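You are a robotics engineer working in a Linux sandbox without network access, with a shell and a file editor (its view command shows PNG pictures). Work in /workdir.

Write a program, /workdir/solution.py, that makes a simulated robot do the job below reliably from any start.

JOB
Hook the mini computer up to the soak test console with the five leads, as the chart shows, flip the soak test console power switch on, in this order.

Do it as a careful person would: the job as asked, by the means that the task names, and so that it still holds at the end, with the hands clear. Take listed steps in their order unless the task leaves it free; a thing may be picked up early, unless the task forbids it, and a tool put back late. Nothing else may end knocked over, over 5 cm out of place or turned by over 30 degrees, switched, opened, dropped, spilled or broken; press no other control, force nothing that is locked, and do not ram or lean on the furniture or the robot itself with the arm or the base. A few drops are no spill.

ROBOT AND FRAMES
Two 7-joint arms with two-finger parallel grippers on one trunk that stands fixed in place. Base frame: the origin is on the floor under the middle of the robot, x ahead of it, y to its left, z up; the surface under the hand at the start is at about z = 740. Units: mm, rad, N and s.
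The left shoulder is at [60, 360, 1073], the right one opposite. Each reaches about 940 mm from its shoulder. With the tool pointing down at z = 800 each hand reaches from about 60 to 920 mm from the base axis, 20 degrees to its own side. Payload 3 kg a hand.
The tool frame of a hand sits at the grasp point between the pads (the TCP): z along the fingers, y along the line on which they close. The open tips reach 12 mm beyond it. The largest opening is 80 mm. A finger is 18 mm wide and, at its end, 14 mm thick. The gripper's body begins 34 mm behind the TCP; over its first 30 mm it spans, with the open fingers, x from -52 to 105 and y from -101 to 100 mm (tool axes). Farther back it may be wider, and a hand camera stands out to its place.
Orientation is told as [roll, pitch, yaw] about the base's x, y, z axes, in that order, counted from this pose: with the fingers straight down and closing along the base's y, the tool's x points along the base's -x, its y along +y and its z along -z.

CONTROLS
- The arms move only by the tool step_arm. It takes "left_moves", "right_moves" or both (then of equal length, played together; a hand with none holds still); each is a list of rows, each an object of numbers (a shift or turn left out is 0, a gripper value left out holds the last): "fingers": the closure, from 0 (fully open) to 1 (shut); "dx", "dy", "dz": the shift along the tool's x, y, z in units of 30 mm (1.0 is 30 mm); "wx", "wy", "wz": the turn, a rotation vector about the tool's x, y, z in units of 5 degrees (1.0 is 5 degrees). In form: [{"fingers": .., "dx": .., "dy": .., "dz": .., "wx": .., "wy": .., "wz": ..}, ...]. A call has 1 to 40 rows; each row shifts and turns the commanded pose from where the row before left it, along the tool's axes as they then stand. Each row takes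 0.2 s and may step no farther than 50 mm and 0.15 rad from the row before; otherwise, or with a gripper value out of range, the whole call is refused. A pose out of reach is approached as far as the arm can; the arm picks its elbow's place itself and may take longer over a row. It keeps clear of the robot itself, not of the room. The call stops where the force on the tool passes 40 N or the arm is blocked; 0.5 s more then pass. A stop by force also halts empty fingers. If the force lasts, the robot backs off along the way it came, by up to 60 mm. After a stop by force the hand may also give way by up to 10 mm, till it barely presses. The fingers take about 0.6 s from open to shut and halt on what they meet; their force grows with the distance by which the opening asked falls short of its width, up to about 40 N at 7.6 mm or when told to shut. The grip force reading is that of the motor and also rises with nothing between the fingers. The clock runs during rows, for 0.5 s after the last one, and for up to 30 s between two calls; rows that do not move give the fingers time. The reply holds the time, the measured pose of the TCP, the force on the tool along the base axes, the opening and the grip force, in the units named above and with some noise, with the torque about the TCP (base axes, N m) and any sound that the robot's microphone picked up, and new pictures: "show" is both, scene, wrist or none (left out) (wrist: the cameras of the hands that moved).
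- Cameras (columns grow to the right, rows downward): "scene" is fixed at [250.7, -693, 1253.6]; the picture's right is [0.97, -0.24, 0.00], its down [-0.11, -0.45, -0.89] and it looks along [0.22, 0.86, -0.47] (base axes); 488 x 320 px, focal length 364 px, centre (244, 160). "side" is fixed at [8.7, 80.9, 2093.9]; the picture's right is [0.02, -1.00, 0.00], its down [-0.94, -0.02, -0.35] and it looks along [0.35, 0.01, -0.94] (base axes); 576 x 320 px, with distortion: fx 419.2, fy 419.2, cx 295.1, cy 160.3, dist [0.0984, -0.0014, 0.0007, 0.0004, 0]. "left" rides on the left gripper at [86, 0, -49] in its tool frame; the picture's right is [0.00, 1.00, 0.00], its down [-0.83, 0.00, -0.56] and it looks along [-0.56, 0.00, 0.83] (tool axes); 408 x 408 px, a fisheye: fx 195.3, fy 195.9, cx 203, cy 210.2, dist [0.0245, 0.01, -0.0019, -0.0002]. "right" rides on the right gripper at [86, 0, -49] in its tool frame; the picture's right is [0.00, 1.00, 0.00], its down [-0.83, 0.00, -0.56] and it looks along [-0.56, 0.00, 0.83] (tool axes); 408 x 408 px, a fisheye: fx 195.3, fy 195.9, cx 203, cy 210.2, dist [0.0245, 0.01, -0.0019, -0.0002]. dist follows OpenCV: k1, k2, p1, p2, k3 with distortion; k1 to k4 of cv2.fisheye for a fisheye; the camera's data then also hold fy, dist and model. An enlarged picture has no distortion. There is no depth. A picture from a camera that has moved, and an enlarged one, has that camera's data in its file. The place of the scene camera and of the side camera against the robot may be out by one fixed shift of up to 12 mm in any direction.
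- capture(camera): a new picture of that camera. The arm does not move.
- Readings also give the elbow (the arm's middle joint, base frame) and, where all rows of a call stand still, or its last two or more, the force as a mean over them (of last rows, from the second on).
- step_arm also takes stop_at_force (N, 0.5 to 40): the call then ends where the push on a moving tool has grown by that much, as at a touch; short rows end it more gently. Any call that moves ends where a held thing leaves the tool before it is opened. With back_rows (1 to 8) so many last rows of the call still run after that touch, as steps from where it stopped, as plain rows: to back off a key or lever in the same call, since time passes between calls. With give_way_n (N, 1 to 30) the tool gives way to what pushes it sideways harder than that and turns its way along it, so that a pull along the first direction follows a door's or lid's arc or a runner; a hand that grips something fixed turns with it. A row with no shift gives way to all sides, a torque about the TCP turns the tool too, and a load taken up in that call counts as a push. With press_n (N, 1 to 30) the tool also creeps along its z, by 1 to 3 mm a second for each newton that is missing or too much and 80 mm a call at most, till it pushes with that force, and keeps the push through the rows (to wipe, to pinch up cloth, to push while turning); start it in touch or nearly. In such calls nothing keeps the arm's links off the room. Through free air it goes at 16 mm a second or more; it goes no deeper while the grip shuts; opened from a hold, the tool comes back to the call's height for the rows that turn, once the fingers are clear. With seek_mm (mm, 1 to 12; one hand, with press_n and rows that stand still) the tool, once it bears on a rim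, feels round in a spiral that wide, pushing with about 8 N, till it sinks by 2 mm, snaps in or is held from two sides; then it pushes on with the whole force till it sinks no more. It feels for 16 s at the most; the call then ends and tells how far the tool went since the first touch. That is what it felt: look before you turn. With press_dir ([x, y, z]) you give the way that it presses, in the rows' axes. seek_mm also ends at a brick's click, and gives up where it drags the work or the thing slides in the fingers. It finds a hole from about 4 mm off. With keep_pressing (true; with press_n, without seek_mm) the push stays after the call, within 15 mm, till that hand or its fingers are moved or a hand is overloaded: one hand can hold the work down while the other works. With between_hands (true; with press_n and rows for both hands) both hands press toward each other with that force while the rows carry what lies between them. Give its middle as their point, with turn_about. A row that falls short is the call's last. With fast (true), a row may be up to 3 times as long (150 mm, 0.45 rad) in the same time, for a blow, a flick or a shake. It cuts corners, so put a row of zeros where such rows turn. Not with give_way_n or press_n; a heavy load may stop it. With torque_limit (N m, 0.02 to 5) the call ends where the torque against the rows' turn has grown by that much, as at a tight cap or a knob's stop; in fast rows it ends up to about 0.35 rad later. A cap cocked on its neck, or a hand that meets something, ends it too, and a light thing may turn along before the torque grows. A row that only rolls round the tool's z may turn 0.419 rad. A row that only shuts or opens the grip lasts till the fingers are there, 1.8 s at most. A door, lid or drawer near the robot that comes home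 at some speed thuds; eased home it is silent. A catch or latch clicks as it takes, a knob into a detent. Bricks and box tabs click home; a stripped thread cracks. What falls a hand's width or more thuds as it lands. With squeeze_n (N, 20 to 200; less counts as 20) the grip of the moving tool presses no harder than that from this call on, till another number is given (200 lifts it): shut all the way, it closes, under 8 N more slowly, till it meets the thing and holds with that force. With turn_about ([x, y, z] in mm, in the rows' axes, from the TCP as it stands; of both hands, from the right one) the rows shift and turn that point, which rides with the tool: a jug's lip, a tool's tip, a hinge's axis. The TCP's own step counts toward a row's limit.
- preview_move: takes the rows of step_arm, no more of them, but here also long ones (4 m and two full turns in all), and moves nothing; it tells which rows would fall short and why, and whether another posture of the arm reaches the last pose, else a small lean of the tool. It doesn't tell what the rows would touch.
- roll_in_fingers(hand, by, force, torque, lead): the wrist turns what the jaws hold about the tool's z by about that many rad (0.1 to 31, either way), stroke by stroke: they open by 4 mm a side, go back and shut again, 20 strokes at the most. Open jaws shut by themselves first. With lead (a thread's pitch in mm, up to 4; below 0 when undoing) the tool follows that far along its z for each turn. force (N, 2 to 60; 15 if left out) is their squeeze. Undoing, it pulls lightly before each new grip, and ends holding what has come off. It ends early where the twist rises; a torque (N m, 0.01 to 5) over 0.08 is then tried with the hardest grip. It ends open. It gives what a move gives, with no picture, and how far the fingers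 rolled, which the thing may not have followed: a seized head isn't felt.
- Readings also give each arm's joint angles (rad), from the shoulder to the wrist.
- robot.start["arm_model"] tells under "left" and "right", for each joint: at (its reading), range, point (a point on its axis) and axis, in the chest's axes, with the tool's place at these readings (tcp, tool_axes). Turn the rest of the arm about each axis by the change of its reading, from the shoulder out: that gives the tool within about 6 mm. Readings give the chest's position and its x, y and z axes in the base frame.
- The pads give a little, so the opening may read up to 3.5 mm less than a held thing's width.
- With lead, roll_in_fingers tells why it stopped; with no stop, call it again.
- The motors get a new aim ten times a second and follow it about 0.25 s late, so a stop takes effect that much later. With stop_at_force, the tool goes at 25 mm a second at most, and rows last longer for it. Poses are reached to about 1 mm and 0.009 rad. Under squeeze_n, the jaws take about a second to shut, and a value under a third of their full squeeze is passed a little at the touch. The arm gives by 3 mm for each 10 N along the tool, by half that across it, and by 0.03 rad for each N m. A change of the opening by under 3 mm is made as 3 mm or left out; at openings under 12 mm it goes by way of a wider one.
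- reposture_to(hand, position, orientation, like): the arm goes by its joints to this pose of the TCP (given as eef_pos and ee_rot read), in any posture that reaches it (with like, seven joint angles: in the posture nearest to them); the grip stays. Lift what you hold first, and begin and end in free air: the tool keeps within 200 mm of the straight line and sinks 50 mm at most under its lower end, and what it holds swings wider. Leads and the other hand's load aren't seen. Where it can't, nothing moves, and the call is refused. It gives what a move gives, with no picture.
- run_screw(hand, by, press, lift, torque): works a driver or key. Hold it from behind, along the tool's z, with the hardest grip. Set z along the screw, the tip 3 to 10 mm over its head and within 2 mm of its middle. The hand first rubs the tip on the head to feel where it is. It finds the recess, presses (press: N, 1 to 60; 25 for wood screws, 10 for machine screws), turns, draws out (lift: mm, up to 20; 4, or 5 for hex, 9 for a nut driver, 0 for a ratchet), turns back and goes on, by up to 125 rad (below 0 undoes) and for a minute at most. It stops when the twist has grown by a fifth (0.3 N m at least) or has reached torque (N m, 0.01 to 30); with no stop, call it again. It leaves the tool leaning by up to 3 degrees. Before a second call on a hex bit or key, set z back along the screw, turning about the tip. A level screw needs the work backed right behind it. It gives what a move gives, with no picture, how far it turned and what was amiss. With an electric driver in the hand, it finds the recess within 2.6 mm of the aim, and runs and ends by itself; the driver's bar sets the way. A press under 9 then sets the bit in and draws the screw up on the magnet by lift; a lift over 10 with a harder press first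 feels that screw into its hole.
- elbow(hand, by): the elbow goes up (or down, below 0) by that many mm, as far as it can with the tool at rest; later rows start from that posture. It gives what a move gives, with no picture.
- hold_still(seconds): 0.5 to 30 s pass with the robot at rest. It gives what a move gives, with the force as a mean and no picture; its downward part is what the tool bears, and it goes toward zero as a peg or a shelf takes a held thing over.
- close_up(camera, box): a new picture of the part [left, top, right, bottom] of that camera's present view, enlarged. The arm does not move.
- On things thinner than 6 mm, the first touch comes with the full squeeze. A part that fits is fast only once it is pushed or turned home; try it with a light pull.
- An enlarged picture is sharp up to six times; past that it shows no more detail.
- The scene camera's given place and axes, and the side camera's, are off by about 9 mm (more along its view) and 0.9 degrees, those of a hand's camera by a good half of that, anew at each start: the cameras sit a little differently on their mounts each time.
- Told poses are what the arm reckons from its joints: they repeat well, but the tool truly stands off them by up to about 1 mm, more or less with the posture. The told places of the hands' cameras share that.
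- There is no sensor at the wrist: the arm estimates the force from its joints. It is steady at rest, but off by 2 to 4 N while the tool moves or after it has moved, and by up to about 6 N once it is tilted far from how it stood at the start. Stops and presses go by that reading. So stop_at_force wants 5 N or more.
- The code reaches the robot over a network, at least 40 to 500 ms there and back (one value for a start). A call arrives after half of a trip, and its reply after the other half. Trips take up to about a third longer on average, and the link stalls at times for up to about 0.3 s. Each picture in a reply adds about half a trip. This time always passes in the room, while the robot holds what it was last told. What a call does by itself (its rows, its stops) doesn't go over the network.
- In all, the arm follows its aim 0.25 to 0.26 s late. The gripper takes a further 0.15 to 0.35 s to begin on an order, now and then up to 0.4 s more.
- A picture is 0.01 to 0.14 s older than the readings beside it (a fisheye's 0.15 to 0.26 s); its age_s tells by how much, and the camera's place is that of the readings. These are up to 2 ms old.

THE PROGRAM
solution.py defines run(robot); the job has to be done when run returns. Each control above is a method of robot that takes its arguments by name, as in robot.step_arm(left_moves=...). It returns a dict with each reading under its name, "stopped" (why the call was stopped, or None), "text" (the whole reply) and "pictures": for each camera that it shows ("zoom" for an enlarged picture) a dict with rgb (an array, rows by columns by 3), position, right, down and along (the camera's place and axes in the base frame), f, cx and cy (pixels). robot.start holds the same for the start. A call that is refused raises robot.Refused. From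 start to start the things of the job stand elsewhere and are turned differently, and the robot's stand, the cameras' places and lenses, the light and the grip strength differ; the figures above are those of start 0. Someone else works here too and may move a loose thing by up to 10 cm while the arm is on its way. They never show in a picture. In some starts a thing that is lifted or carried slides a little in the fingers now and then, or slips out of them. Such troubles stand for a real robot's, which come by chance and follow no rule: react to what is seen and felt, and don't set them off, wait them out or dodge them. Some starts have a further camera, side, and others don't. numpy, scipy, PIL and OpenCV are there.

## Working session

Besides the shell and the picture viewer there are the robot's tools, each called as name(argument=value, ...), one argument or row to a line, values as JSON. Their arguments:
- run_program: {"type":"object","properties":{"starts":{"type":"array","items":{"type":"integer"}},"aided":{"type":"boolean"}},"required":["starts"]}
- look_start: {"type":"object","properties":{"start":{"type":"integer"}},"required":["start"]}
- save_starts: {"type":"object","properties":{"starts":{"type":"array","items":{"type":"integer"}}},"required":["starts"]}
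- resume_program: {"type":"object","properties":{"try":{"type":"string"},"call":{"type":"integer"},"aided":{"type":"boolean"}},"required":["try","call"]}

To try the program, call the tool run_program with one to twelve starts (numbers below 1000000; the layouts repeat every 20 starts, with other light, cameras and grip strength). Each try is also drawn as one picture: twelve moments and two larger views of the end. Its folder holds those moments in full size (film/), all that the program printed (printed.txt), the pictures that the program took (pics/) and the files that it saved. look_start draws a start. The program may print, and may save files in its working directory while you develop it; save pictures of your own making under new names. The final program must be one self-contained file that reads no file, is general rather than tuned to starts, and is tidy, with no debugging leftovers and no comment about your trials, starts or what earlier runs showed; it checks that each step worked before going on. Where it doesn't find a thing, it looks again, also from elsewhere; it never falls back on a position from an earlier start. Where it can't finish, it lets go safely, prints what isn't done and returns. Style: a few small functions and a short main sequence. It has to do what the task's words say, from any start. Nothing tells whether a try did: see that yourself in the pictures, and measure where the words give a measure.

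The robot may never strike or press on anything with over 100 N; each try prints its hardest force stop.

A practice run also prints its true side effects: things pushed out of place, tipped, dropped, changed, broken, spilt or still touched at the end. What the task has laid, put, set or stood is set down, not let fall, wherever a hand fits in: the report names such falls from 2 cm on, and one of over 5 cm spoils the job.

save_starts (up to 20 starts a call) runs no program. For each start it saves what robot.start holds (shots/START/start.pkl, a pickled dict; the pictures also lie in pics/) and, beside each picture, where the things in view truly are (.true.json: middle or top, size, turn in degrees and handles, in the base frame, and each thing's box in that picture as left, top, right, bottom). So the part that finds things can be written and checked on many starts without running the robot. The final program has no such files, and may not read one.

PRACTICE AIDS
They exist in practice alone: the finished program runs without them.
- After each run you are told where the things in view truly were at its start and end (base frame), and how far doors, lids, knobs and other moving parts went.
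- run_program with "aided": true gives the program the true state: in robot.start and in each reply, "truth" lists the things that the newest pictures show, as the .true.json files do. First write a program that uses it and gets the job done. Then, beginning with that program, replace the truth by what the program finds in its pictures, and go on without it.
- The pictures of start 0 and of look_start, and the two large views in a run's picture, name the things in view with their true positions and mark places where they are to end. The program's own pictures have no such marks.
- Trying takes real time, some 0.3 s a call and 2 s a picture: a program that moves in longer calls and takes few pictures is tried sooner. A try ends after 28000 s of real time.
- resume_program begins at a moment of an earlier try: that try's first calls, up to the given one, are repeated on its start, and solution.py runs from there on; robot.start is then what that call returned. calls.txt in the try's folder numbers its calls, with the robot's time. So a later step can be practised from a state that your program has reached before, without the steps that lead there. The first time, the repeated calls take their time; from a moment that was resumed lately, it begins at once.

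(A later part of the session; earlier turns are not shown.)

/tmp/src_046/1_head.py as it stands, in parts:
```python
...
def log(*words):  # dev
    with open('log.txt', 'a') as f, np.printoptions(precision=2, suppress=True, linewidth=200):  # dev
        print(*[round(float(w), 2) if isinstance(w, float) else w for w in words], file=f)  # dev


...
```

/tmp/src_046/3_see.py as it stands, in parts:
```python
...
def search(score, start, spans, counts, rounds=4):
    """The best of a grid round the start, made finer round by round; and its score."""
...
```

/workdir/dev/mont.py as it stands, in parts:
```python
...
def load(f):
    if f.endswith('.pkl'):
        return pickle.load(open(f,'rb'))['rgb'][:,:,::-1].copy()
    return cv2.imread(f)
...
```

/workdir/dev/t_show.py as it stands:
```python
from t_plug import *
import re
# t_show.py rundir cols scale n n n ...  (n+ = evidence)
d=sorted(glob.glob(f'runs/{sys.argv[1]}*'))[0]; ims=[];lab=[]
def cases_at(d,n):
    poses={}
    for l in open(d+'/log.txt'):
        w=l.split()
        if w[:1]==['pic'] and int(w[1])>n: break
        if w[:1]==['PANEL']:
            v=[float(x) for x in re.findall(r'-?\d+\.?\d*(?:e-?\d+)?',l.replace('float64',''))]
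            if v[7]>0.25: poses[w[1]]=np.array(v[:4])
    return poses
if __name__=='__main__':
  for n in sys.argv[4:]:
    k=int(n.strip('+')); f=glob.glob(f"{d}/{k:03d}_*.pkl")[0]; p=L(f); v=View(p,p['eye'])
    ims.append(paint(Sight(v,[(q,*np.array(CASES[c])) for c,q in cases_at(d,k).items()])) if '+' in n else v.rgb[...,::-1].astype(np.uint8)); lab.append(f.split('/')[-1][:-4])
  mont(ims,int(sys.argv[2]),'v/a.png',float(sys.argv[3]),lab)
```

```bash
cd /workdir; grep -n -E "STEP|TROUBLE|pic |PANEL|seen|held|thud|  to |DROP" runs/047_start154/log.txt | cut -c1-230 | sed -n 20,110p
```

```text
184:  pic 9 hover_black
190:  held black Grip(back=12, height=4.0, tilt=0, skew=0.55) 0.0 -0.9
191:  to [-90.   92.  -36.5] 1.62 Grip(back=12, height=np.float64(4.2000000000000455), tilt=0, skew=0)
206:  pic 10 panel
208:PANEL computer [597.47 448.89 782.     0.02] moved [-0.08  0.    0.  ] 0.57814723 left
214:  pic 11 survey
215:  seen green [-158.07   54.43    1.45    0.76] [-198.48 -136.45    1.93    0.29] [-170.54 -242.22    1.07    0.28] [ 2.25 -0.77 -0.5   0.01]
216:  seen yellow [-155.31 -122.79    1.57    0.8 ] [-143.55 -194.15    1.28    0.2 ] [-161.86 -163.45    2.22    0.17] [ 4.83  2.15 -0.5   0.02]
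217:  seen blue [-217.97 -121.23    1.62    0.83] [-205.37 -250.58    0.94    0.18] [-201.35 -213.38    1.32    0.16] [ 5.72  1.26  0.   -0.03]
218:  seen black [-91.22  79.58   1.63   0.78] [-104.54   53.31    2.13    0.13] [-69.08 -32.99   1.25   0.12] [ 1.95 -1.48 -0.5   0.01]
219:  seen red [-128.24   39.22    1.57    0.78] [-140.2  -114.23    1.64    0.27] [-118.76  -75.08    1.07    0.24] [ 2.75 -0.61  0.    0.  ]
221:STEP stage green computer 0 244.6
228:  pic 12 hover_green
234:  held green Grip(back=17, height=4.0, tilt=0, skew=0) 0.0 -1.6
235:  to [-190.    60.   -36.5] 1.58 Grip(back=17, height=np.float64(4.100000000000023), tilt=0, skew=0)
247:  pic 13 panel
249:PANEL computer [597.25 448.78 782.     0.02] moved [-0.22 -0.11  0.  ] 0.582617 left
255:  pic 14 survey
256:  seen green [-190.86   54.76    1.62    0.74] [-183.63  -91.2     1.03    0.3 ] [-200.68 -117.5     1.62    0.3 ] [ 2.88 -1.59 -0.5  -0.02]
257:  seen yellow [-155.53 -122.19    1.58    0.79] [-143.87 -194.06    1.3     0.2 ] [-161.82 -165.45    2.22    0.18] [ 4.55  1.83 -0.5   0.01]
258:  seen blue [-218.1  -120.83    1.62    0.83] [-205.45 -249.43    0.93    0.18] [-201.45 -214.59    1.31    0.16] [ 5.7   1.06  0.   -0.03]
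259:  seen black [-91.74  79.97   1.65   0.74] [-200.88 -114.04    1.31    0.17] [ -56.69 -200.12    1.53    0.13] [ 1.7  -2.35 -0.5  -0.01]
260:  seen red [-128.88   39.7     1.6     0.76] [-145.9  -155.43    2.03    0.27] [-140.37 -113.86    1.64    0.27] [ 2.51 -1.62  0.   -0.03]
262:STEP plug_in green computer 0 276.7
306:  pic 15 panel
308:PANEL console [597.04 137.68 782.     0.02] moved [-0.13 -0.32  0.  ] 0.6241295 left
319:  pic 16 hover_green
325:  held green Grip(back=20.5, height=1.5, tilt=0.21, skew=0) 0.0 -1.8
333:DROP ('green', 'computer') 7 9
335:TROUBLE dropped on purpose
343:  pic 17 panel
345:PANEL computer [597.32 448.68 782.     0.02] moved [ 0.06 -0.11  0.  ] 0.5762269 left
351:  pic 18 survey
352:  seen green [ -15.02 -101.89   -0.1     0.7 ] [-134.06  -97.98    0.53    0.33] [-193.17 -119.66    1.07    0.28] [-3.79  0.49  0.5  -0.04]
353:  seen yellow [-155.26 -122.8     1.57    0.79] [-143.83 -194.45    1.31    0.2 ] [-161.85 -163.45    2.22    0.18] [ 5.11  2.1  -0.5   0.02]
354:  seen blue [-219.56 -121.17    1.59    0.82] [-220.54 -253.21    2.04    0.15] [-203.76 -228.44    1.31    0.15] [ 5.97  1.44  0.   -0.02]
355:  seen black [-90.67  79.96   1.63   0.79] [-201.84 -117.27    1.18    0.22] [-220.4  -154.39    1.83    0.16] [ 1.83 -1.11 -0.5   0.01]
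356:  seen red [-128.7    39.69    1.6     0.78] [-145.89 -154.43    2.03    0.27] [-140.74 -115.89    1.67    0.26] [ 2.52 -1.33  0.   -0.03]
357:STEP move green computer 0 379.3
364:  pic 19 hover_green
370:  held green Grip(back=17, height=3.34, tilt=0.33, skew=0) 0.0 -1.8
371:  to [ -55.  -124.   -36.5] 0.27 Grip(back=17, height=np.float64(4.131104622105568), tilt=0.33, skew=0)
374:    l repo 401.8 [500.1 318.3 779.9] [ 0.   -0.33  0.27] F [-1.8 -1.1 -0.4] w 9.2 q [ 1.37  0.78 -0.93  2.48  1.84  0.35 -0.89]  ['heard: thud, thud']
385:  pic 20 panel
387:PANEL computer [597.79 448.75 782.     0.02] moved [0.47 0.06 0.  ] 0.587766 left
393:  pic 21 survey
394:  seen green [ -85.4  -141.45    0.26    0.73] [-161.93 -151.49    0.44    0.2 ] [-211.69 -167.27   -0.28    0.16] [-4.79 -0.15  4.5  -0.42]
395:  seen yellow [-155.86 -122.63    1.6     0.84] [-143.58 -195.15    1.28    0.21] [-161.95 -162.13    2.18    0.2 ] [ 4.74  1.65 -0.5  -0.02]
396:  seen blue [  31.37 -228.57    1.87    0.04] [  15.09 -211.89    2.19    0.03] [29.52 37.8   0.94  0.02] [-116.65  567.22 -590.     -2.95]
397:  seen black [-92.19  80.09   1.68   0.79] [  35.62 -262.26    0.83    0.21] [-110.8  -118.69    2.25    0.15] [ 1.38 -2.11 -0.5  -0.04]
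398:  seen red [-128.81   39.48    1.57    0.79] [-145.39 -159.13    2.03    0.29] [-118.52  -71.21    1.09    0.24] [ 2.54 -0.83  0.    0.  ]
404:  pic 22 survey
405:  seen blue [-254.92  -96.8     0.47    0.02] [-254.4   255.93    1.29    0.  ] [12.35 20.12  1.52  0.  ] [-377.38 -259.65 -590.     -1.53]
411:  pic 23 survey
412:  seen blue [11.66 42.82  1.54  0.03] [  -3.68 -121.82    1.88    0.02] [-2.54 17.62  1.85  0.02] [-563.02  464.27 -590.     -2.58]
414:STEP stage green computer 1 426.0
421:  pic 24 hover_green
427:  held green Grip(back=22, height=4.0, tilt=0, skew=0) 0.0 -1.5
428:  to [-205.    36.   -36.5] 1.28 Grip(back=22, height=np.float64(4.2000000000000455), tilt=0, skew=0)
435:    l step 453.3 [385.5 459.  830. ] [-0.    0.    1.28] F [-1.  -1.1 -0.6] w 17.7 q [ 1.44  0.63 -1.44  2.8   1.24  0.67  0.15]  ['heard: thud, thud']
442:  pic 25 panel
444:PANEL computer [597.32 449.05 782.     0.02] moved [-0.46  0.31  0.  ] 0.5835109 left
450:  pic 26 survey
451:  seen green [-246.77  148.76    0.43    0.01] [55.38 68.27  0.92  0.  ] [-95.73  89.18   1.24   0.  ] [-185.68 -119.6  -739.5     0.55]
452:  seen yellow [-155.31 -122.87    1.57    0.79] [-144.72 -191.91    1.36    0.2 ] [-140.64 -215.2     1.09    0.17] [ 4.75  2.   -0.5   0.02]
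453:  seen blue [-250.   -193.85    0.55    0.03] [  13.41 -212.78    2.23    0.02] [45.31 44.97  0.52  0.02] [-351.66 -143.09 -590.     -1.59]
454:  seen black [-91.77  79.75   1.69   0.78] [  35.27 -262.85    0.84    0.15] [ -54.37 -209.51    1.37    0.13] [ 1.47 -2.25 -0.5  -0.05]
455:  seen red [-128.96   39.53    1.62    0.78] [-146.1  -155.24    2.04    0.26] [-118.35  -72.47    1.08    0.24] [ 2.23 -1.59  0.   -0.05]
461:  pic 27 survey
462:  seen green [-252.19  273.52    1.13    0.01] [-269.96  236.78    2.14    0.  ] [-74.73 105.     1.04   0.  ] [-328.28  -33.16 -739.5    -0.15]
463:  seen blue [-246.07  -90.39    0.76    0.05] [-252.12  122.19    1.24    0.  ] [-247.37  228.01    0.3     0.  ] [-445.55 -141.52 -590.     -1.79]
469:  pic 28 survey
470:  seen green [ -38.48 -400.15    1.21    0.  ] [-163.96 -108.52    1.28    0.  ] [ -67.38 -301.74    1.93    0.  ] [ 200.35  268.27 -739.5    -0.6 ]
471:  seen blue [12.33 38.32  1.42  0.02] [  -5.93 -116.67    1.98    0.02] [ 15.37 -23.27   1.31   0.01] [-610.12  394.02 -590.     -2.43]
472:TROUBLE no way is found to plug the green lead into the computer
478:  pic 29 panel
480:PANEL computer [597.38 448.75 782.     0.02] moved [ 0.06 -0.3   0.  ] 0.58117485 left
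486:  pic 30 survey
487:  seen green [-249.1   142.09    0.26    0.  ] [-260.77  181.06    1.42    0.  ] [39.53 96.33  2.17  0.  ] [-158.69 -143.3  -739.5     0.72]
488:  seen yellow [-155.7  -122.47    1.57    0.79] [-144.08 -194.56    1.31    0.19] [-161.95 -163.34    2.21    0.17] [ 4.65  1.67 -0.5   0.02]
489:  seen blue [-252.25 -187.84    0.74    0.03] [16.2  27.89  1.69  0.02] [44.8  44.44  0.51  0.02] [-374.19  -78.61 -590.     -1.75]
490:  seen black [-91.19  79.81   1.64   0.79] [ -97.92 -148.99    2.21    0.13] [ -53.91 -210.86    1.39    0.13] [ 1.85 -1.55 -0.5  -0.  ]
491:  seen red [-128.63   39.71    1.57    0.77] [-145.91 -155.27    2.03    0.26] [-119.02  -75.72    1.07    0.22] [ 2.41 -1.1   0.    0.  ]
497:  pic 31 survey
498:  seen green [-263.95  259.8     1.52    0.  ] [-91.7   90.89   2.04   0.  ] [-261.12  225.13    1.1     0.  ] [-301.24   84.05 -739.5    -0.54]
499:  seen blue [-254.69  -79.68    1.18    0.07] [-272.51 -111.34    2.      0.05] [-259.72  260.93    1.46    0.  ] [-470.21   41.94 -590.     -2.19]
513:  pic 32 survey
514:  seen green [ -75.95 -447.42    1.68    0.  ] [ -17.86 -435.21    0.2     0.  ] [ -77.83 -337.72    2.03    0.  ] [ 344.2   106.85 -739.5    -1.07]
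515:  seen blue [16.54 47.61  1.52  0.02] [ -2.91 -82.79   1.85   0.01] [  10.24 -163.06    1.36    0.01] [-572.65  459.97 -590.     -2.5 ]
516:TROUBLE no way is found to plug the green lead into the computer
528:  pic 33 panel
```

```bash
cd /workdir; python dev/t_show.py 047_start154 3 1 14 18 21 26 2>&1 | tail -3; python - <<'E'
import pickle,glob,numpy as np
np.set_printoptions(precision=0,suppress=True,linewidth=200)
for n in (4,6,8,11,14,17,18,19,20,21):
    f=glob.glob(f'/workdir/runs/047_start154/{n:03d}_*.pkl')
    if not f: continue
    p=pickle.load(open(f[0],'rb'))
    print(n,f[0][-20:],[(t['name'].split()[0]+t['name'][-4:],np.round(t['centre']).tolist()) for t in p['truth'] if t['name'].startswith(('blue','green'))])
E
```

```text
4 4/004_left_panel.pkl [('bluelead', [385.0, 75.0, 742.0]), ('blueplug', [381.0, 313.0, 745.0]), ('blueplug', [389.0, -162.0, 745.0]), ('greenlead', [414.0, 253.0, 743.0]), ('greenplug', [438.0, 490.0, 745.0]), ('greenplug', [387.0, 16.0, 746.0])]
6 4/006_left_panel.pkl [('bluelead', [385.0, 75.0, 742.0]), ('blueplug', [381.0, 313.0, 745.0]), ('blueplug', [389.0, -162.0, 745.0]), ('greenlead', [414.0, 253.0, 743.0]), ('greenplug', [438.0, 490.0, 745.0]), ('greenplug', [387.0, 16.0, 746.0])]
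8 /008_left_survey.pkl [('bluelead', [385.0, 75.0, 742.0]), ('blueplug', [381.0, 313.0, 745.0]), ('blueplug', [389.0, -162.0, 745.0]), ('greenlead', [414.0, 253.0, 743.0]), ('greenplug', [438.0, 490.0, 745.0]), ('greenplug', [387.0, 16.0, 746.0])]
11 /011_left_survey.pkl [('bluelead', [385.0, 75.0, 742.0]), ('blueplug', [381.0, 313.0, 745.0]), ('blueplug', [389.0, -162.0, 745.0]), ('greenlead', [414.0, 253.0, 743.0]), ('greenplug', [438.0, 490.0, 745.0]), ('greenplug', [387.0, 16.0, 746.0])]
14 /014_left_survey.pkl [('bluelead', [385.0, 75.0, 742.0]), ('blueplug', [381.0, 313.0, 745.0]), ('blueplug', [389.0, -162.0, 745.0]), ('greenlead', [407.0, 252.0, 743.0]), ('greenplug', [407.0, 490.0, 745.0]), ('greenplug', [387.0, 16.0, 746.0])]
17 4/017_left_panel.pkl [('bluelead', [385.0, 75.0, 742.0]), ('blueplug', [379.0, 313.0, 745.0]), ('blueplug', [389.0, -162.0, 745.0]), ('greenlead', [421.0, 236.0, 745.0]), ('greenplug', [569.0, 349.0, 746.0]), ('greenplug', [388.0, 14.0, 746.0])]
18 /018_left_survey.pkl [('bluelead', [385.0, 75.0, 742.0]), ('blueplug', [379.0, 313.0, 745.0]), ('blueplug', [389.0, -162.0, 745.0]), ('greenlead', [421.0, 236.0, 745.0]), ('greenplug', [569.0, 349.0, 746.0]), ('greenplug', [388.0, 14.0, 746.0])]
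19 left_hover_green.pkl [('bluelead', [385.0, 75.0, 742.0]), ('blueplug', [379.0, 313.0, 745.0]), ('blueplug', [389.0, -162.0, 745.0]), ('greenlead', [421.0, 236.0, 745.0]), ('greenplug', [569.0, 349.0, 746.0]), ('greenplug', [388.0, 14.0, 746.0])]
20 4/020_left_panel.pkl [('bluelead', [283.0, -101.0, 41.0]), ('blueplug', [383.0, -288.0, 5.0]), ('blueplug', [118.0, -42.0, 155.0]), ('greenlead', [344.0, 310.0, 655.0]), ('greenplug', [499.0, 306.0, 750.0]), ('greenplug', [318.0, 357.0, 443.0])]
21 /021_left_survey.pkl [('bluelead', [283.0, -101.0, 41.0]), ('blueplug', [383.0, -288.0, 5.0]), ('blueplug', [118.0, -42.0, 155.0]), ('greenlead', [347.0, 306.0, 654.0]), ('greenplug', [499.0, 306.0, 750.0]), ('greenplug', [327.0, 345.0, 440.0])]
```

View /workdir/v/a.png

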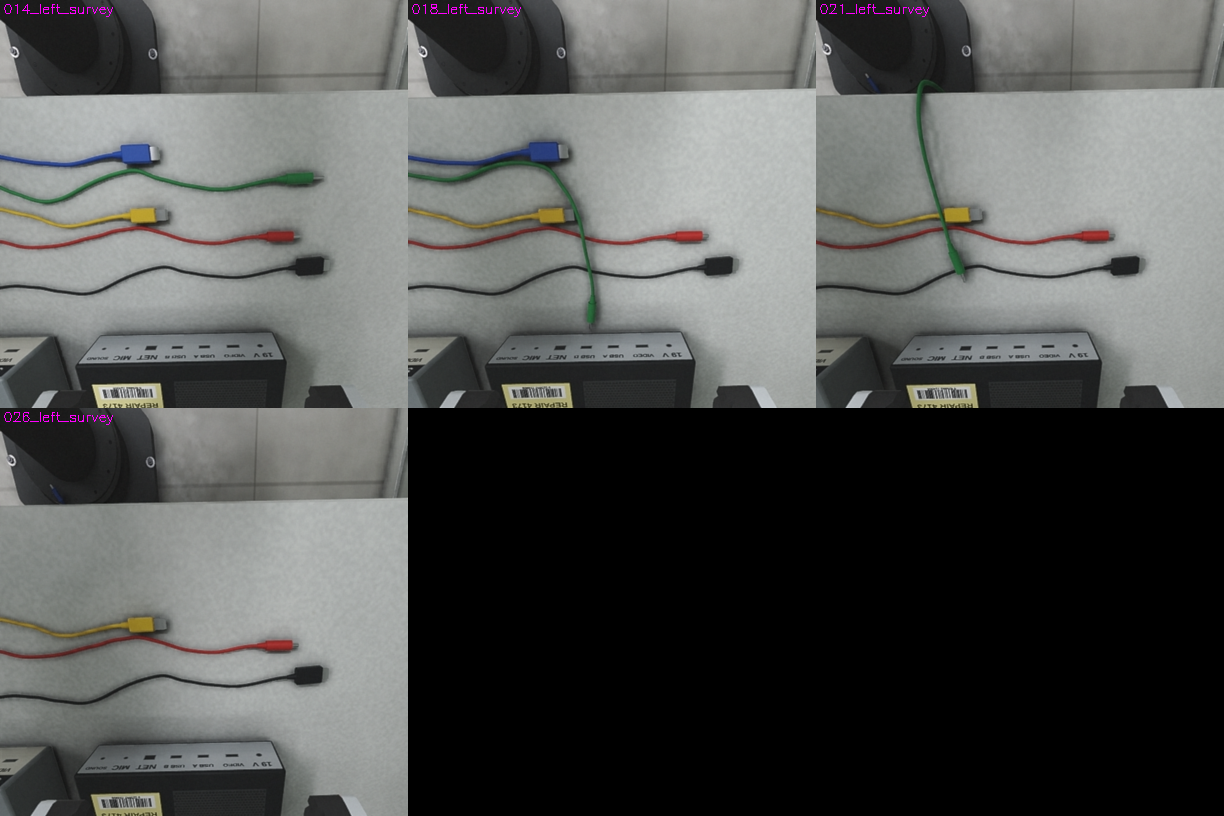

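```bash
cd /workdir; grep -n -E "STEP|TROUBLE|PANEL|DROP" runs/047_start141/log.txt | cut -c1-150 | awk '/STEP plug_in blue console/{f=1} f' | head -50
```

```text
1378:STEP plug_in blue console 0 1085.4
1416:PANEL console [547.77  80.11 782.    -0.  ] moved [-0.84 -0.2   0.  ] 0.620885 left
1425:STEP stage green console 0 1121.8
1454:PANEL console [542.57  41.79 782.    -0.13] moved [ -5.1  -38.34   0.  ] 0.17108376 left
1468:PANEL console [415.7  202.49 782.     0.01] moved [-27.3   -5.51   0.  ] 0.09274396 left
1482:PANEL console [413.9  202.68 782.     0.  ] moved [-18.1  -27.32   0.  ] 0.09883186 left
1489:TROUBLE the sockets of the console are not found
1505:PANEL console [377.79 196.06 782.     0.19] moved [-39.21 -36.94   0.  ] 0.117941774 right
1519:PANEL console [406.41 282.09 782.     0.  ] moved [-15.59  49.09   0.  ] 0.094943225 right
1533:PANEL console [408.4 284.1 782.    0. ] moved [-20.6  52.1   0. ] 0.09436921 right
1540:TROUBLE the sockets of the console are not found
1555:PANEL console [377.63 196.98 782.     0.19] moved [-39.37 -36.02   0.  ] 0.1152072 left
1569:PANEL console [378.4  197.06 782.     0.19] moved [-42.6  -36.94   0.  ] 0.11901062 left
1583:PANEL console [411.15 284.59 782.    -0.02] moved [-16.85  50.59   0.  ] 0.09603494 left
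1590:TROUBLE the sockets of the console are not found
1605:PANEL console [409.86 284.29 782.    -0.01] moved [-7.14 50.29  0.  ] 0.096998565 right
1619:PANEL console [409.44 284.21 782.    -0.  ] moved [-12.56  51.21   0.  ] 0.09738419 right
1633:PANEL console [408.43 284.51 782.     0.  ] moved [-20.57  52.51   0.  ] 0.092917085 right
1640:TROUBLE the sockets of the console are not found
1655:PANEL console [380.27 196.81 782.     0.18] moved [-36.73 -35.19   0.  ] 0.11026046 left
1669:PANEL console [378.71 197.   782.     0.18] moved [-42.29 -37.     0.  ] 0.11135652 left
1683:PANEL console [408.18 283.07 782.     0.  ] moved [-19.82  49.07   0.  ] 0.09443376 left
1690:TROUBLE the sockets of the console are not found
1705:PANEL console [377.88 196.03 782.     0.19] moved [-39.12 -37.97   0.  ] 0.1210263 right
1719:PANEL console [409.73 284.3  782.    -0.01] moved [-12.27  52.3    0.  ] 0.09735072 right
1733:PANEL console [406.7  281.61 782.     0.01] moved [-23.3   49.61   0.  ] 0.09623176 right
1740:TROUBLE the sockets of the console are not found
1755:PANEL console [377.93 196.96 782.     0.19] moved [-40.07 -35.04   0.  ] 0.115668245 left
1769:PANEL console [378.47 197.17 782.     0.19] moved [-43.53 -36.83   0.  ] 0.11674443 left
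1783:PANEL console [410.1  283.99 782.    -0.02] moved [-18.9   49.99   0.  ] 0.09853869 left
1790:TROUBLE the sockets of the console are not found
1805:PANEL console [408.83 283.88 782.    -0.01] moved [-8.17 49.88  0.  ] 0.098440625 right
1819:PANEL console [406.81 282.39 782.     0.  ] moved [-15.19  49.39   0.  ] 0.09695699 right
1833:PANEL console [408.84 283.8  782.    -0.  ] moved [-20.16  50.8    0.  ] 0.09718477 right
1840:TROUBLE the sockets of the console are not found
1855:PANEL console [382.19 196.73 782.     0.16] moved [-34.81 -36.27   0.  ] 0.11128533 left
1869:PANEL console [378.39 196.96 782.     0.19] moved [-42.61 -37.04   0.  ] 0.11547285 left
1883:PANEL console [409.2 284.  782.   -0. ] moved [-19.8  50.    0. ] 0.09590522 left
1890:TROUBLE the sockets of the console are not found
1905:PANEL console [378.41 195.96 782.     0.19] moved [-38.59 -38.04   0.  ] 0.11631947 right
1919:PANEL console [409.21 283.92 782.    -0.01] moved [-12.79  50.92   0.  ] 0.09586218 right
1933:PANEL console [406.41 282.   782.     0.01] moved [-23.59  49.     0.  ] 0.097839944 right
1940:TROUBLE the sockets of the console are not found
1955:PANEL console [377.7  196.73 782.     0.19] moved [-40.3  -36.27   0.  ] 0.11319342 left
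1969:PANEL console [410.57 284.29 782.    -0.02] moved [-11.43  50.29   0.  ] 0.093775384 left
1983:PANEL console [410.19 284.29 782.    -0.01] moved [-17.81  50.29   0.  ] 0.09401832 left
1990:TROUBLE the sockets of the console are not found
2005:PANEL console [409.29 284.5  782.    -0.01] moved [-7.71 50.5   0.  ] 0.099528104 right
2019:PANEL console [408.88 283.8  782.    -0.01] moved [-13.12  50.8    0.  ] 0.09940662 right
2033:PANEL console [408.38 283.   782.    -0.  ] moved [-21.62  50.     0.  ] 0.09563452 right
```

```bash
cd /workdir; sed -n 1416,1456p runs/047_start141/log.txt | cut -c1-215; n=$(sed -n 1410,1416p runs/047_start141/log.txt | grep -o "pic [0-9]*" | tail -1 | cut -d' ' -f2); python dev/t_show.py 047_start141 3 1 $((n+1)) $((n+2)) $((n+3)) $((n+4)) $((n+5)) 2>&1 | tail -1
```

```text
PANEL console [547.77  80.11 782.    -0.  ] moved [-0.84 -0.2   0.  ] 0.620885 left
  seated black 1.0 0.0
  seated yellow 1.0 0.0
  seated red 1.0 0.0
  empty green 0.0 0.0
  seated blue 1.0 0.0
  pic 99 survey
  seen green [-99.32 -57.72  -0.61   0.7 ] [-223.14   26.34   -1.78    0.29] [-159.76  -30.77   -0.7     0.26] [-0.08  0.12  0.5   0.07]
  covered green [0.22]
STEP stage green console 0 1121.8
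  spot costs [69.91 78.55 84.84 90.86 97.87]
  offer left 0.75
  swing left [442.54  26.66 818.    -0.61   0.  ] 8
  way attempt 0 dist 0.98 slack 0.67 room 33.13
    l repo 1125.5 [443.   26.6 818.2] [ 0.  -0.  -0.6] F [ 0.8 -1.   0.3] w 80.0 q [ 0.64  0.35  0.07  2.37 -0.07  0.42  0.16]  
    l hold 1126.6 [442.7  26.5 817.9] [ 0.  -0.  -0.6] F [ 0.7 -0.9  1.3] w 80.0 q [ 0.64  0.35  0.07  2.37 -0.07  0.42  0.16]  
  pic 100 hover_green
  hover green [1.63 1.11 0.  ] 0.07 0.87 truly [-1.78 -0.87  0.5  -0.  ]
    l step 1128.5 [442.7  26.5 817.9] [ 0.  -0.  -0.6] F [ 0.7 -0.9  1.3] w 18.0 q [ 0.64  0.35  0.07  2.37 -0.07  0.42  0.16]  
    l step 1131.1 [444.6  26.3 771.2] [ 0.    0.   -0.54] F [ 1.1 -0.7  0. ] w 18.0 q [ 0.66  0.48  0.05  2.33 -0.07  0.33  0.23]  
    l step 1132.9 [444.9  26.2 756.3] [ 0.    0.   -0.54] F [-1.3 -0.9  2.3] w 18.0 q [ 0.66  0.52  0.04  2.32 -0.07  0.3   0.23]  
    l step 1134.1 [444.9  26.1 756.4] [ 0.    0.   -0.54] F [-1.4 -1.   1.9] w 9.6 q [ 0.66  0.52  0.04  2.32 -0.07  0.3   0.23]  
  held green Grip(back=7, height=4.0, tilt=0, skew=0) 0.0 -1.4
  to [-155.  -100.   -36.5] -1.26 Grip(back=7, height=np.float64(4.399999999999977), tilt=0, skew=0)
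    l repo 1135.0 [444.6  26.3 777.7] [ 0.    0.   -0.54] F [ 0.2 -1.7 -0.2] w 9.6 q [ 0.65  0.46  0.05  2.33 -0.07  0.35  0.23]  
    l repo 1136.1 [418.1   6.7 777.6] [-0.  -0.  -0.9] F [ 1.1 -1.5 -2.2] w 9.6 q [ 0.63  0.46  0.13  2.36 -0.16  0.33 -0.  ]  
    l repo 1137.2 [398.4 -12.8 780.6] [ 0.01 -0.01 -1.25] F [21.7  0.6  0.8] w 9.6 q [ 0.61  0.46  0.19  2.36 -0.26  0.34 -0.23]  
    l step 1139.6 [399.8 -12.6 761.5] [ 0.   -0.01 -1.25] F [22.8  0.2  3.4] w 9.6 q [ 0.62  0.51  0.17  2.34 -0.28  0.3  -0.21]  
    l step 1142.2 [406.8 -11.7 764.2] [ 0.01 -0.02 -1.24] F [ 7.9 -0.6  0.2] w 16.8 q [ 0.61  0.51  0.17  2.33 -0.28  0.3  -0.22]  
    l step 1143.6 [397.1 -10.1 827.6] [ 0.01 -0.   -1.25] F [20.   3.2 -4.7] w 14.8 q [ 0.56  0.32  0.25  2.4  -0.21  0.43 -0.27]  
  offer left 1.08
  swing left [444.37 -59.6  982.     0.    -0.2 ] 8
  way attempt 0 dist 1.31 slack 1.06 room 49.93
    l repo 1145.8 [446.4 -52.6 968.7] [0.03 0.2  0.01] F [  7.2  11.6 -24.3] w 16.0 q [0.63 0.26 0.16 1.98 0.09 1.07 0.74]  
    l step 1148.1 [445.9 -53.2 969.2] [0.03 0.2  0.  ] F [ 0.5 -0.2  0.2] w 80.0 q [0.63 0.26 0.16 1.98 0.09 1.07 0.74]  
    l hold 1149.2 [445.9 -53.2 969.2] [0.03 0.2  0.  ] F [0.4 0.  0.1] w 80.0 q [0.63 0.26 0.16 1.98 0.09 1.07 0.74]  
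  pic 101 panel
  fit z 778.13
PANEL console [542.57  41.79 782.    -0.13] moved [ -5.1  -38.34   0.  ] 0.17108376 left
  offer left 1.26
  swing left [ 547.49  -19.89 1102.      0.      0.  ] 8
```

View /workdir/v/a.png

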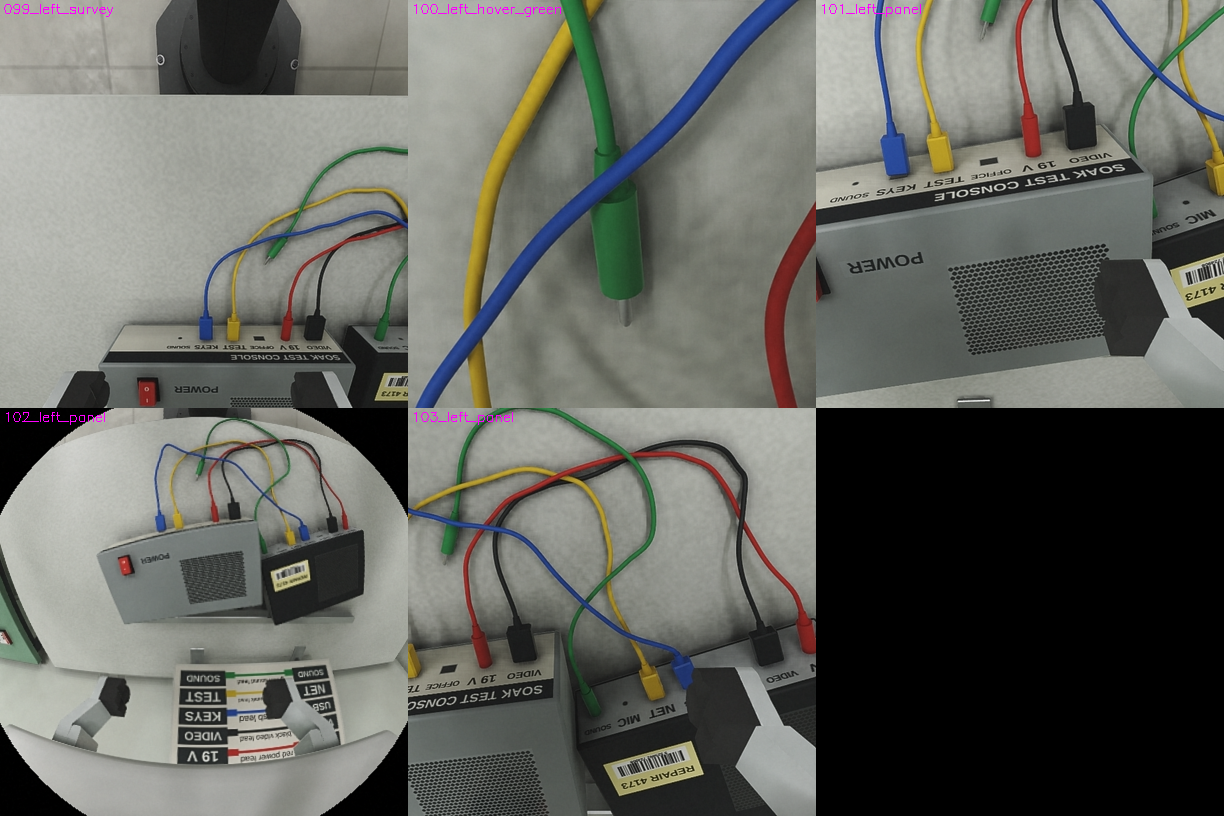

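```bash
cd /workdir; grep -n -E "STEP|TROUBLE|DROP|seen green|survey|  to " runs/047_start141/log.txt | cut -c1-110 | awk -F: '$1>900 && $1<1430'; 
```

```text
920:  pic 62 survey
925:  seen green [-173.19 -104.11   -0.57    0.76] [-238.47  -69.21   -1.11    0.26] [-261.66  -40.04   -1.68 
927:STEP plug_in black console 0 759.7
974:  pic 66 survey
978:  seen green [-172.33 -103.28   -0.56    0.77] [-239.42  -67.6    -1.1     0.28] [-254.69  -51.35   -1.42 
980:STEP stage red console 0 801.1
997:  to [-110. -132.  -36.] -1.38 Grip(back=17, height=np.float64(4.0), tilt=0, skew=0)
1020:  pic 69 survey
1024:  seen green [-174.19 -106.89   -0.64    0.77] [-243.45  -63.75   -1.19    0.27] [-265.76  -28.01   -1.85
1026:STEP plug_in red console 0 833.6
1046:DROP ('red', 'console') 4 6
1048:TROUBLE dropped on purpose
1071:  pic 72 survey
1075:  seen green [-174.17 -106.37   -0.64    0.76] [-249.89  -56.55   -1.33    0.27] [-265.47  -27.8    -1.83
1076:STEP move red console 0 872.8
1090:  to [-115. -124.  -36.] -1.45 Grip(back=17, height=np.float64(4.5), tilt=0, skew=0)
1113:  pic 75 survey
1117:  seen green [-174.36 -106.51   -0.64    0.77] [-244.25  -62.41   -1.23    0.27] [-265.79  -27.48   -1.85
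1119:STEP plug_in red console 1 902.0
1163:  pic 79 survey
1166:  seen green [-174.43 -106.89   -0.64    0.77] [-247.78  -59.95   -1.29    0.27] [-266.32  -27.81   -1.85
1168:STEP stage yellow console 0 941.1
1182:  to [-135.  -236.   -35.5] -1.48 Grip(back=17, height=np.float64(3.8999999999999773), tilt=0, skew=0)
1202:  pic 82 survey
1205:  seen green [-174.35 -106.9    -0.64    0.77] [-249.18  -58.35   -1.31    0.27] [-265.99  -28.77   -1.83
1207:STEP plug_in yellow console 0 966.1
1226:DROP ('yellow', 'console') 6 6
1228:TROUBLE dropped on purpose
1251:  pic 85 survey
1254:  seen green [-174.54 -106.77   -0.64    0.76] [-248.33  -59.07   -1.31    0.28] [-264.5   -31.42   -1.77
1256:STEP plug_in yellow console 1 1001.6
1298:  pic 89 survey
1300:  seen green [-174.15 -106.33   -0.64    0.76] [-248.72  -58.23   -1.3     0.28] [-265.6   -27.73   -1.85
1301:STEP move green console 0 1035.6
1315:  to [-100.   -60.   -36.5] -0.79 Grip(back=17, height=np.float64(3.8999999999999773), tilt=0, skew=0)
1336:  pic 92 survey
1338:  seen green [-100.16  -57.7    -0.64    0.73] [-207.82    4.9    -1.33    0.27] [-164.78  -24.77   -0.82
1340:STEP stage blue console 0 1061.2
1354:  to [-200. -100.  -37.] -1.32 Grip(back=17, height=np.float64(4.2999999999999545), tilt=0, skew=0)
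1374:  pic 95 survey
1376:  seen green [-100.38  -57.41   -0.63    0.71] [-221.65   29.24   -1.7     0.3 ] [-207.22    4.33   -1.32
1378:STEP plug_in blue console 0 1085.4
1422:  pic 99 survey
1423:  seen green [-99.32 -57.72  -0.61   0.7 ] [-223.14   26.34   -1.78    0.29] [-159.76  -30.77   -0.7     
1425:STEP stage green console 0 1121.8
```

```bash
cd /workdir; python dev/t_show.py 047_start141 3 1 62 89 92 95 2>&1 | tail -1; sed -n 1301,1303p runs/047_start141/log.txt
```

```text
STEP move green console 0 1035.6
  spot costs [ 89.44  94.29  99.53 105.22 107.71]
  offer left 0.69
```

View /workdir/v/a.png

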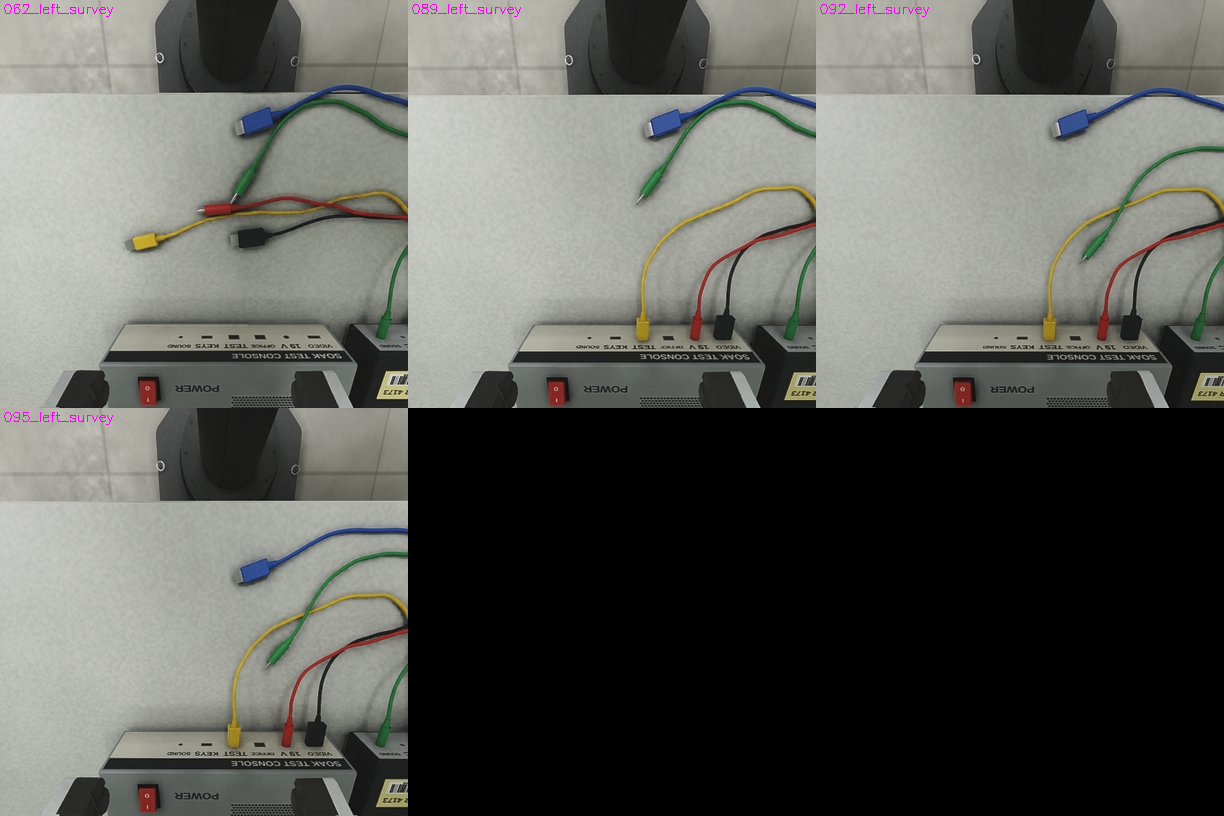

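```bash
cd /workdir; cp -r src /tmp/src_047; python - <<'E'
import glob,re,numpy as np
vals=[]
for f in sorted(glob.glob('runs/04[67]_start*/log.txt')):
    held=False;step=''
    for i,l in enumerate(open(f)):
        if l.startswith('STEP'): step=l.strip(); held=False
        if l.startswith('  held'): held=True
        if ' step ' in l and held and seen: held=False
        if l.startswith('  held'): seen=False
        m=re.search(r' repo .*F \[([^\]]*)\] w ([\d.]+)',l)
        if m and held:
            seen=True
            F=np.array(m.group(1).split(),float); vals.append((np.linalg.norm(F),np.linalg.norm(F[:2]),f[5:17],i,step,F))
a=np.array([v[:2] for v in vals]); print(len(a),np.percentile(a,[50,90,99,99.7],axis=0))
for v in sorted(vals,key=lambda v:-v[0])[:14]: print(v)
E
```

```text
2771 [[1.73781472 1.3453624 ]
 [2.96984848 2.59422435]
 [4.57536708 4.10365691]
 [5.2876328  4.86436944]]
(np.float64(21.723029254687294), np.float64(21.70829334609241), '047_start141', 1441, 'STEP stage green console 0 1121.8', array([21.7,  0.6,  0.8]))
(np.float64(6.077828559609098), np.float64(5.103920062069938), '047_start148', 765, 'STEP move black console 0 707.5', array([ 0.2,  5.1, -3.3]))
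(np.float64(5.707889277132135), np.float64(4.346262762420146), '047_start148', 1111, 'STEP plug_in red console 0 1000.8', array([-1.7,  4. , -3.7]))
(np.float64(5.680668974689513), np.float64(4.310452412450461), '047_start148', 769, 'STEP move black console 0 707.5', array([-0.3,  4.3, -3.7]))
(np.float64(5.622277118748239), np.float64(3.622154055254967), '047_start148', 1521, 'STEP stage green console 0 1357.7', array([-0.4,  3.6, -4.3]))
(np.float64(5.470831746635972), np.float64(5.4561891462814955), '047_start148', 559, 'STEP plug_in black computer 1 526.0', array([-3.6,  4.1, -0.4]))
(np.float64(5.401851534427803), np.float64(5.400925846556311), '047_start148', 561, 'STEP plug_in black computer 1 526.0', array([-0.1,  5.4, -0.1]))
(np.float64(5.360970061472084), np.float64(5.200961449578338), '047_start151', 910, 'STEP move yellow console 0 713.6', array([5.2, 0.1, 1.3]))
(np.float64(5.329165037789691), np.float64(4.1036569057366385), '046_start124', 953, 'STEP move red console 0 782.9', array([ 3. , -2.8, -3.4]))
(np.float64(5.195190083144216), np.float64(4.909175083453431), '047_start147', 834, 'STEP plug_in yellow computer 0 659.4', array([-0.3, -4.9, -1.7]))
(np.float64(5.190375708944392), np.float64(4.904079934095691), '047_start148', 457, 'STEP plug_in blue computer 0 411.9', array([-1.7,  4.6, -1.7]))
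(np.float64(5.141011573610781), np.float64(5.140038910358559), '047_start147', 782, 'STEP stage yellow computer 0 612.0', array([ 4.1, -3.1,  0.1]))
(np.float64(5.072474741188959), np.float64(4.617358552246078), '047_start148', 1309, 'STEP move yellow console 0 1177.4', array([-0.4,  4.6, -2.1]))
(np.float64(5.053711507397311), np.float64(4.90917508345343), '047_start148', 701, 'STEP plug_in red computer 0 656.6', array([-2.7,  4.1, -1.2]))
```

```bash
cd /workdir; cat dev/t_ch.py; cat dev/build.sh; cat dev/main_drop.py; cat dev/resume.py | head -70
```

```text
import sys; run,k,case=sys.argv[1:4]; done=sys.argv[4:]; sys.argv=['',run]
from t_show import *
import solution,time; solution.log=lambda *a: None
k=int(k); b=Bench.__new__(Bench); b.cases=cases_at(d,k); b.seated={(c,'computer') for c in PLUGS} if case=='console' else set()
b.seated|={(c,case) for c in done}; b.balked=[]; b.ajar=None
p=L(glob.glob(f'{d}/{k:03d}_*.pkl')[0]); v=View(p,p['eye']); b.sight=Sight(v,b.boxes()); m=-100+40*SIDE[case]; b.edge={case:200}
b.loose={c:b.sight.plugs(c,(b.cases[case],(-265,m-250),(50,m+250)),1.2*SIDE[case])[0][0] for c in b.waiting(case)}
t=time.time(); b.grips={c:grips(b,c) for c in b.loose}; print(time.time()-t)
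for c,q in b.loose.items(): print(c,local(b.cases[case],q[:3]).round(),round(q[3],2),len(b.grips[c]),[tuple(g) for g in b.grips[c][:3]],len(list(shoves(b,c))))
print([(s.__name__,c) for s,c in choices(b,case,Counter())])
#!/bin/bash
# build.sh [main file]: dev build -> solution.py
cd /workdir; cat src/[1-8]_*.py ${1:-src/9_main.py} > solution.py; python -m pyflakes solution.py 2>/dev/null; python -c "import ast;ast.parse(open('/workdir/solution.py').read())"

_travel, _chance, _dropped = Arm.travel, None, set()


def travel(arm, *stances):
    """Dev only: let some plugs fall on their way to the socket."""
    frame = sys._getframe(1)
    if frame.f_code.co_name == 'plug_in' and arm.held:
        key = frame.f_locals['colour'], frame.f_locals['case']
        if key not in _dropped:
            _dropped.add(key)
            if _chance.random() < 0.4:
                way = route([arm.stance, *stances])
                k = len(way) - int(min(_chance.integers(0, 4), len(way) - 1))
                _travel(arm, *way[:k])
                log('DROP', key, k, len(way))
                arm.grip(arm.held + 8)
                raise Trouble('dropped on purpose')
    _travel(arm, *stances)


Arm.travel = travel
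_run = run


def run(robot):
    global _chance
    _chance = np.random.default_rng(int(abs(robot.start['left_eef_pos'][0] * 10 + robot.start['right_eef_pos'][1] * 1000)))
    _run(robot)
# resume.py <rundir name> <pic> [body.py]: builds solution.py that goes on after that picture; prints the call number
import sys,re,pickle,glob,numpy as np,subprocess,json,os
run,pic=sys.argv[1],int(sys.argv[2]); d='/workdir/runs/'+run; start=re.search(r'start(\d+)',run).group(1)
def nums(s): return [float(x) for x in re.findall(r'-?\d+\.?\d*(?:e-?\d+)?',s.replace('float64',''))]
S=pickle.load(open(f'/workdir/shots/{start}/start.pkl','rb'))
conv=lambda v: v.tolist() if isinstance(v,np.ndarray) else {k:conv(x) for k,x in v.items()} if isinstance(v,dict) else v
base={'arm_model':conv(S['arm_model']),'chest position':conv(np.array(S['chest position']))}
lens={s:{k:conv(v) for k,v in S['pictures'][s].items() if k!='rgb'} for s in ('left','right')}
cases={};eyes={};seated=[];loose={};step=None;edge={}
for l in open(d+'/log.txt'):
    w=l.split()
    if not w: continue
    if w[0]=='pic' and int(w[1])>pic: break
    if w[0]=='pic': at=int(w[1])
    if w[0]=='EYE': eyes[w[1]]=nums(l)[:3]
    if w[0]=='PANEL' and nums(l)[7]>0.35: cases[w[1]]=nums(l)[:4]
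    if w[0]=='STEP': step=(w[2],w[3])
    if w[0] in 'lr' and 'snap' in l and at<pic: seated.append(step)
f=sorted(glob.glob(f'{d}/{pic:03d}_*.pkl'))[0]; side=os.path.basename(f).split('_')[1]
call=[l.split()[0] for l in open(d+'/calls.txt') if l.split()[-1] in('close_up','capture')][pic-1]
main=open('/workdir/src/9_main.py').read()
body=open(sys.argv[3]).read() if len(sys.argv)>3 else '''
def body(bench):
    hook_up(bench, 'computer') if bench.waiting('computer') else None
    hook_up(bench, 'console')
'''
open('/tmp/main_resume.py','w').write(f'''
{body}

def run(robot):
    robot.start = dict(robot.hold_still(seconds=0.5), **{base!r})
    robot.start['pictures'] = {{s: dict(v, rgb=np.zeros((408, 408, 3), np.uint8)) for s, v in {lens!r}.items()}}
    global spot_computer, spot_console
    kept = spot_computer, spot_console
    spot_computer = spot_console = lambda view: [None]
    bench = Bench(robot)
    spot_computer, spot_console = kept
    bench.cases = {{k: np.array(v) for k, v in {dict(sorted(cases.items()))!r}.items()}}
    bench.seated = set({seated!r})
    for arm in bench.arms:
        arm.eye[:3] = {eyes!r}[arm.side]
        log('EYE', arm.side, arm.eye[:3], 1.0)
    for case, pose in bench.cases.items():
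        log('PANEL', case, pose, 'moved', np.zeros(3), 1.0, 'left')
    bench.arm = bench.arms[{side!r} == 'right']
    try:
        body(bench)
    except Exception:
        import traceback
        log('TROUBLE CRASH', traceback.format_exc())
        print('CRASH')
    log('END', bench.arm.reply['time'])
''')
subprocess.run(['bash','/workdir/dev/build.sh','/tmp/main_resume.py'])
print('call',call,'seated',seated,side)
```

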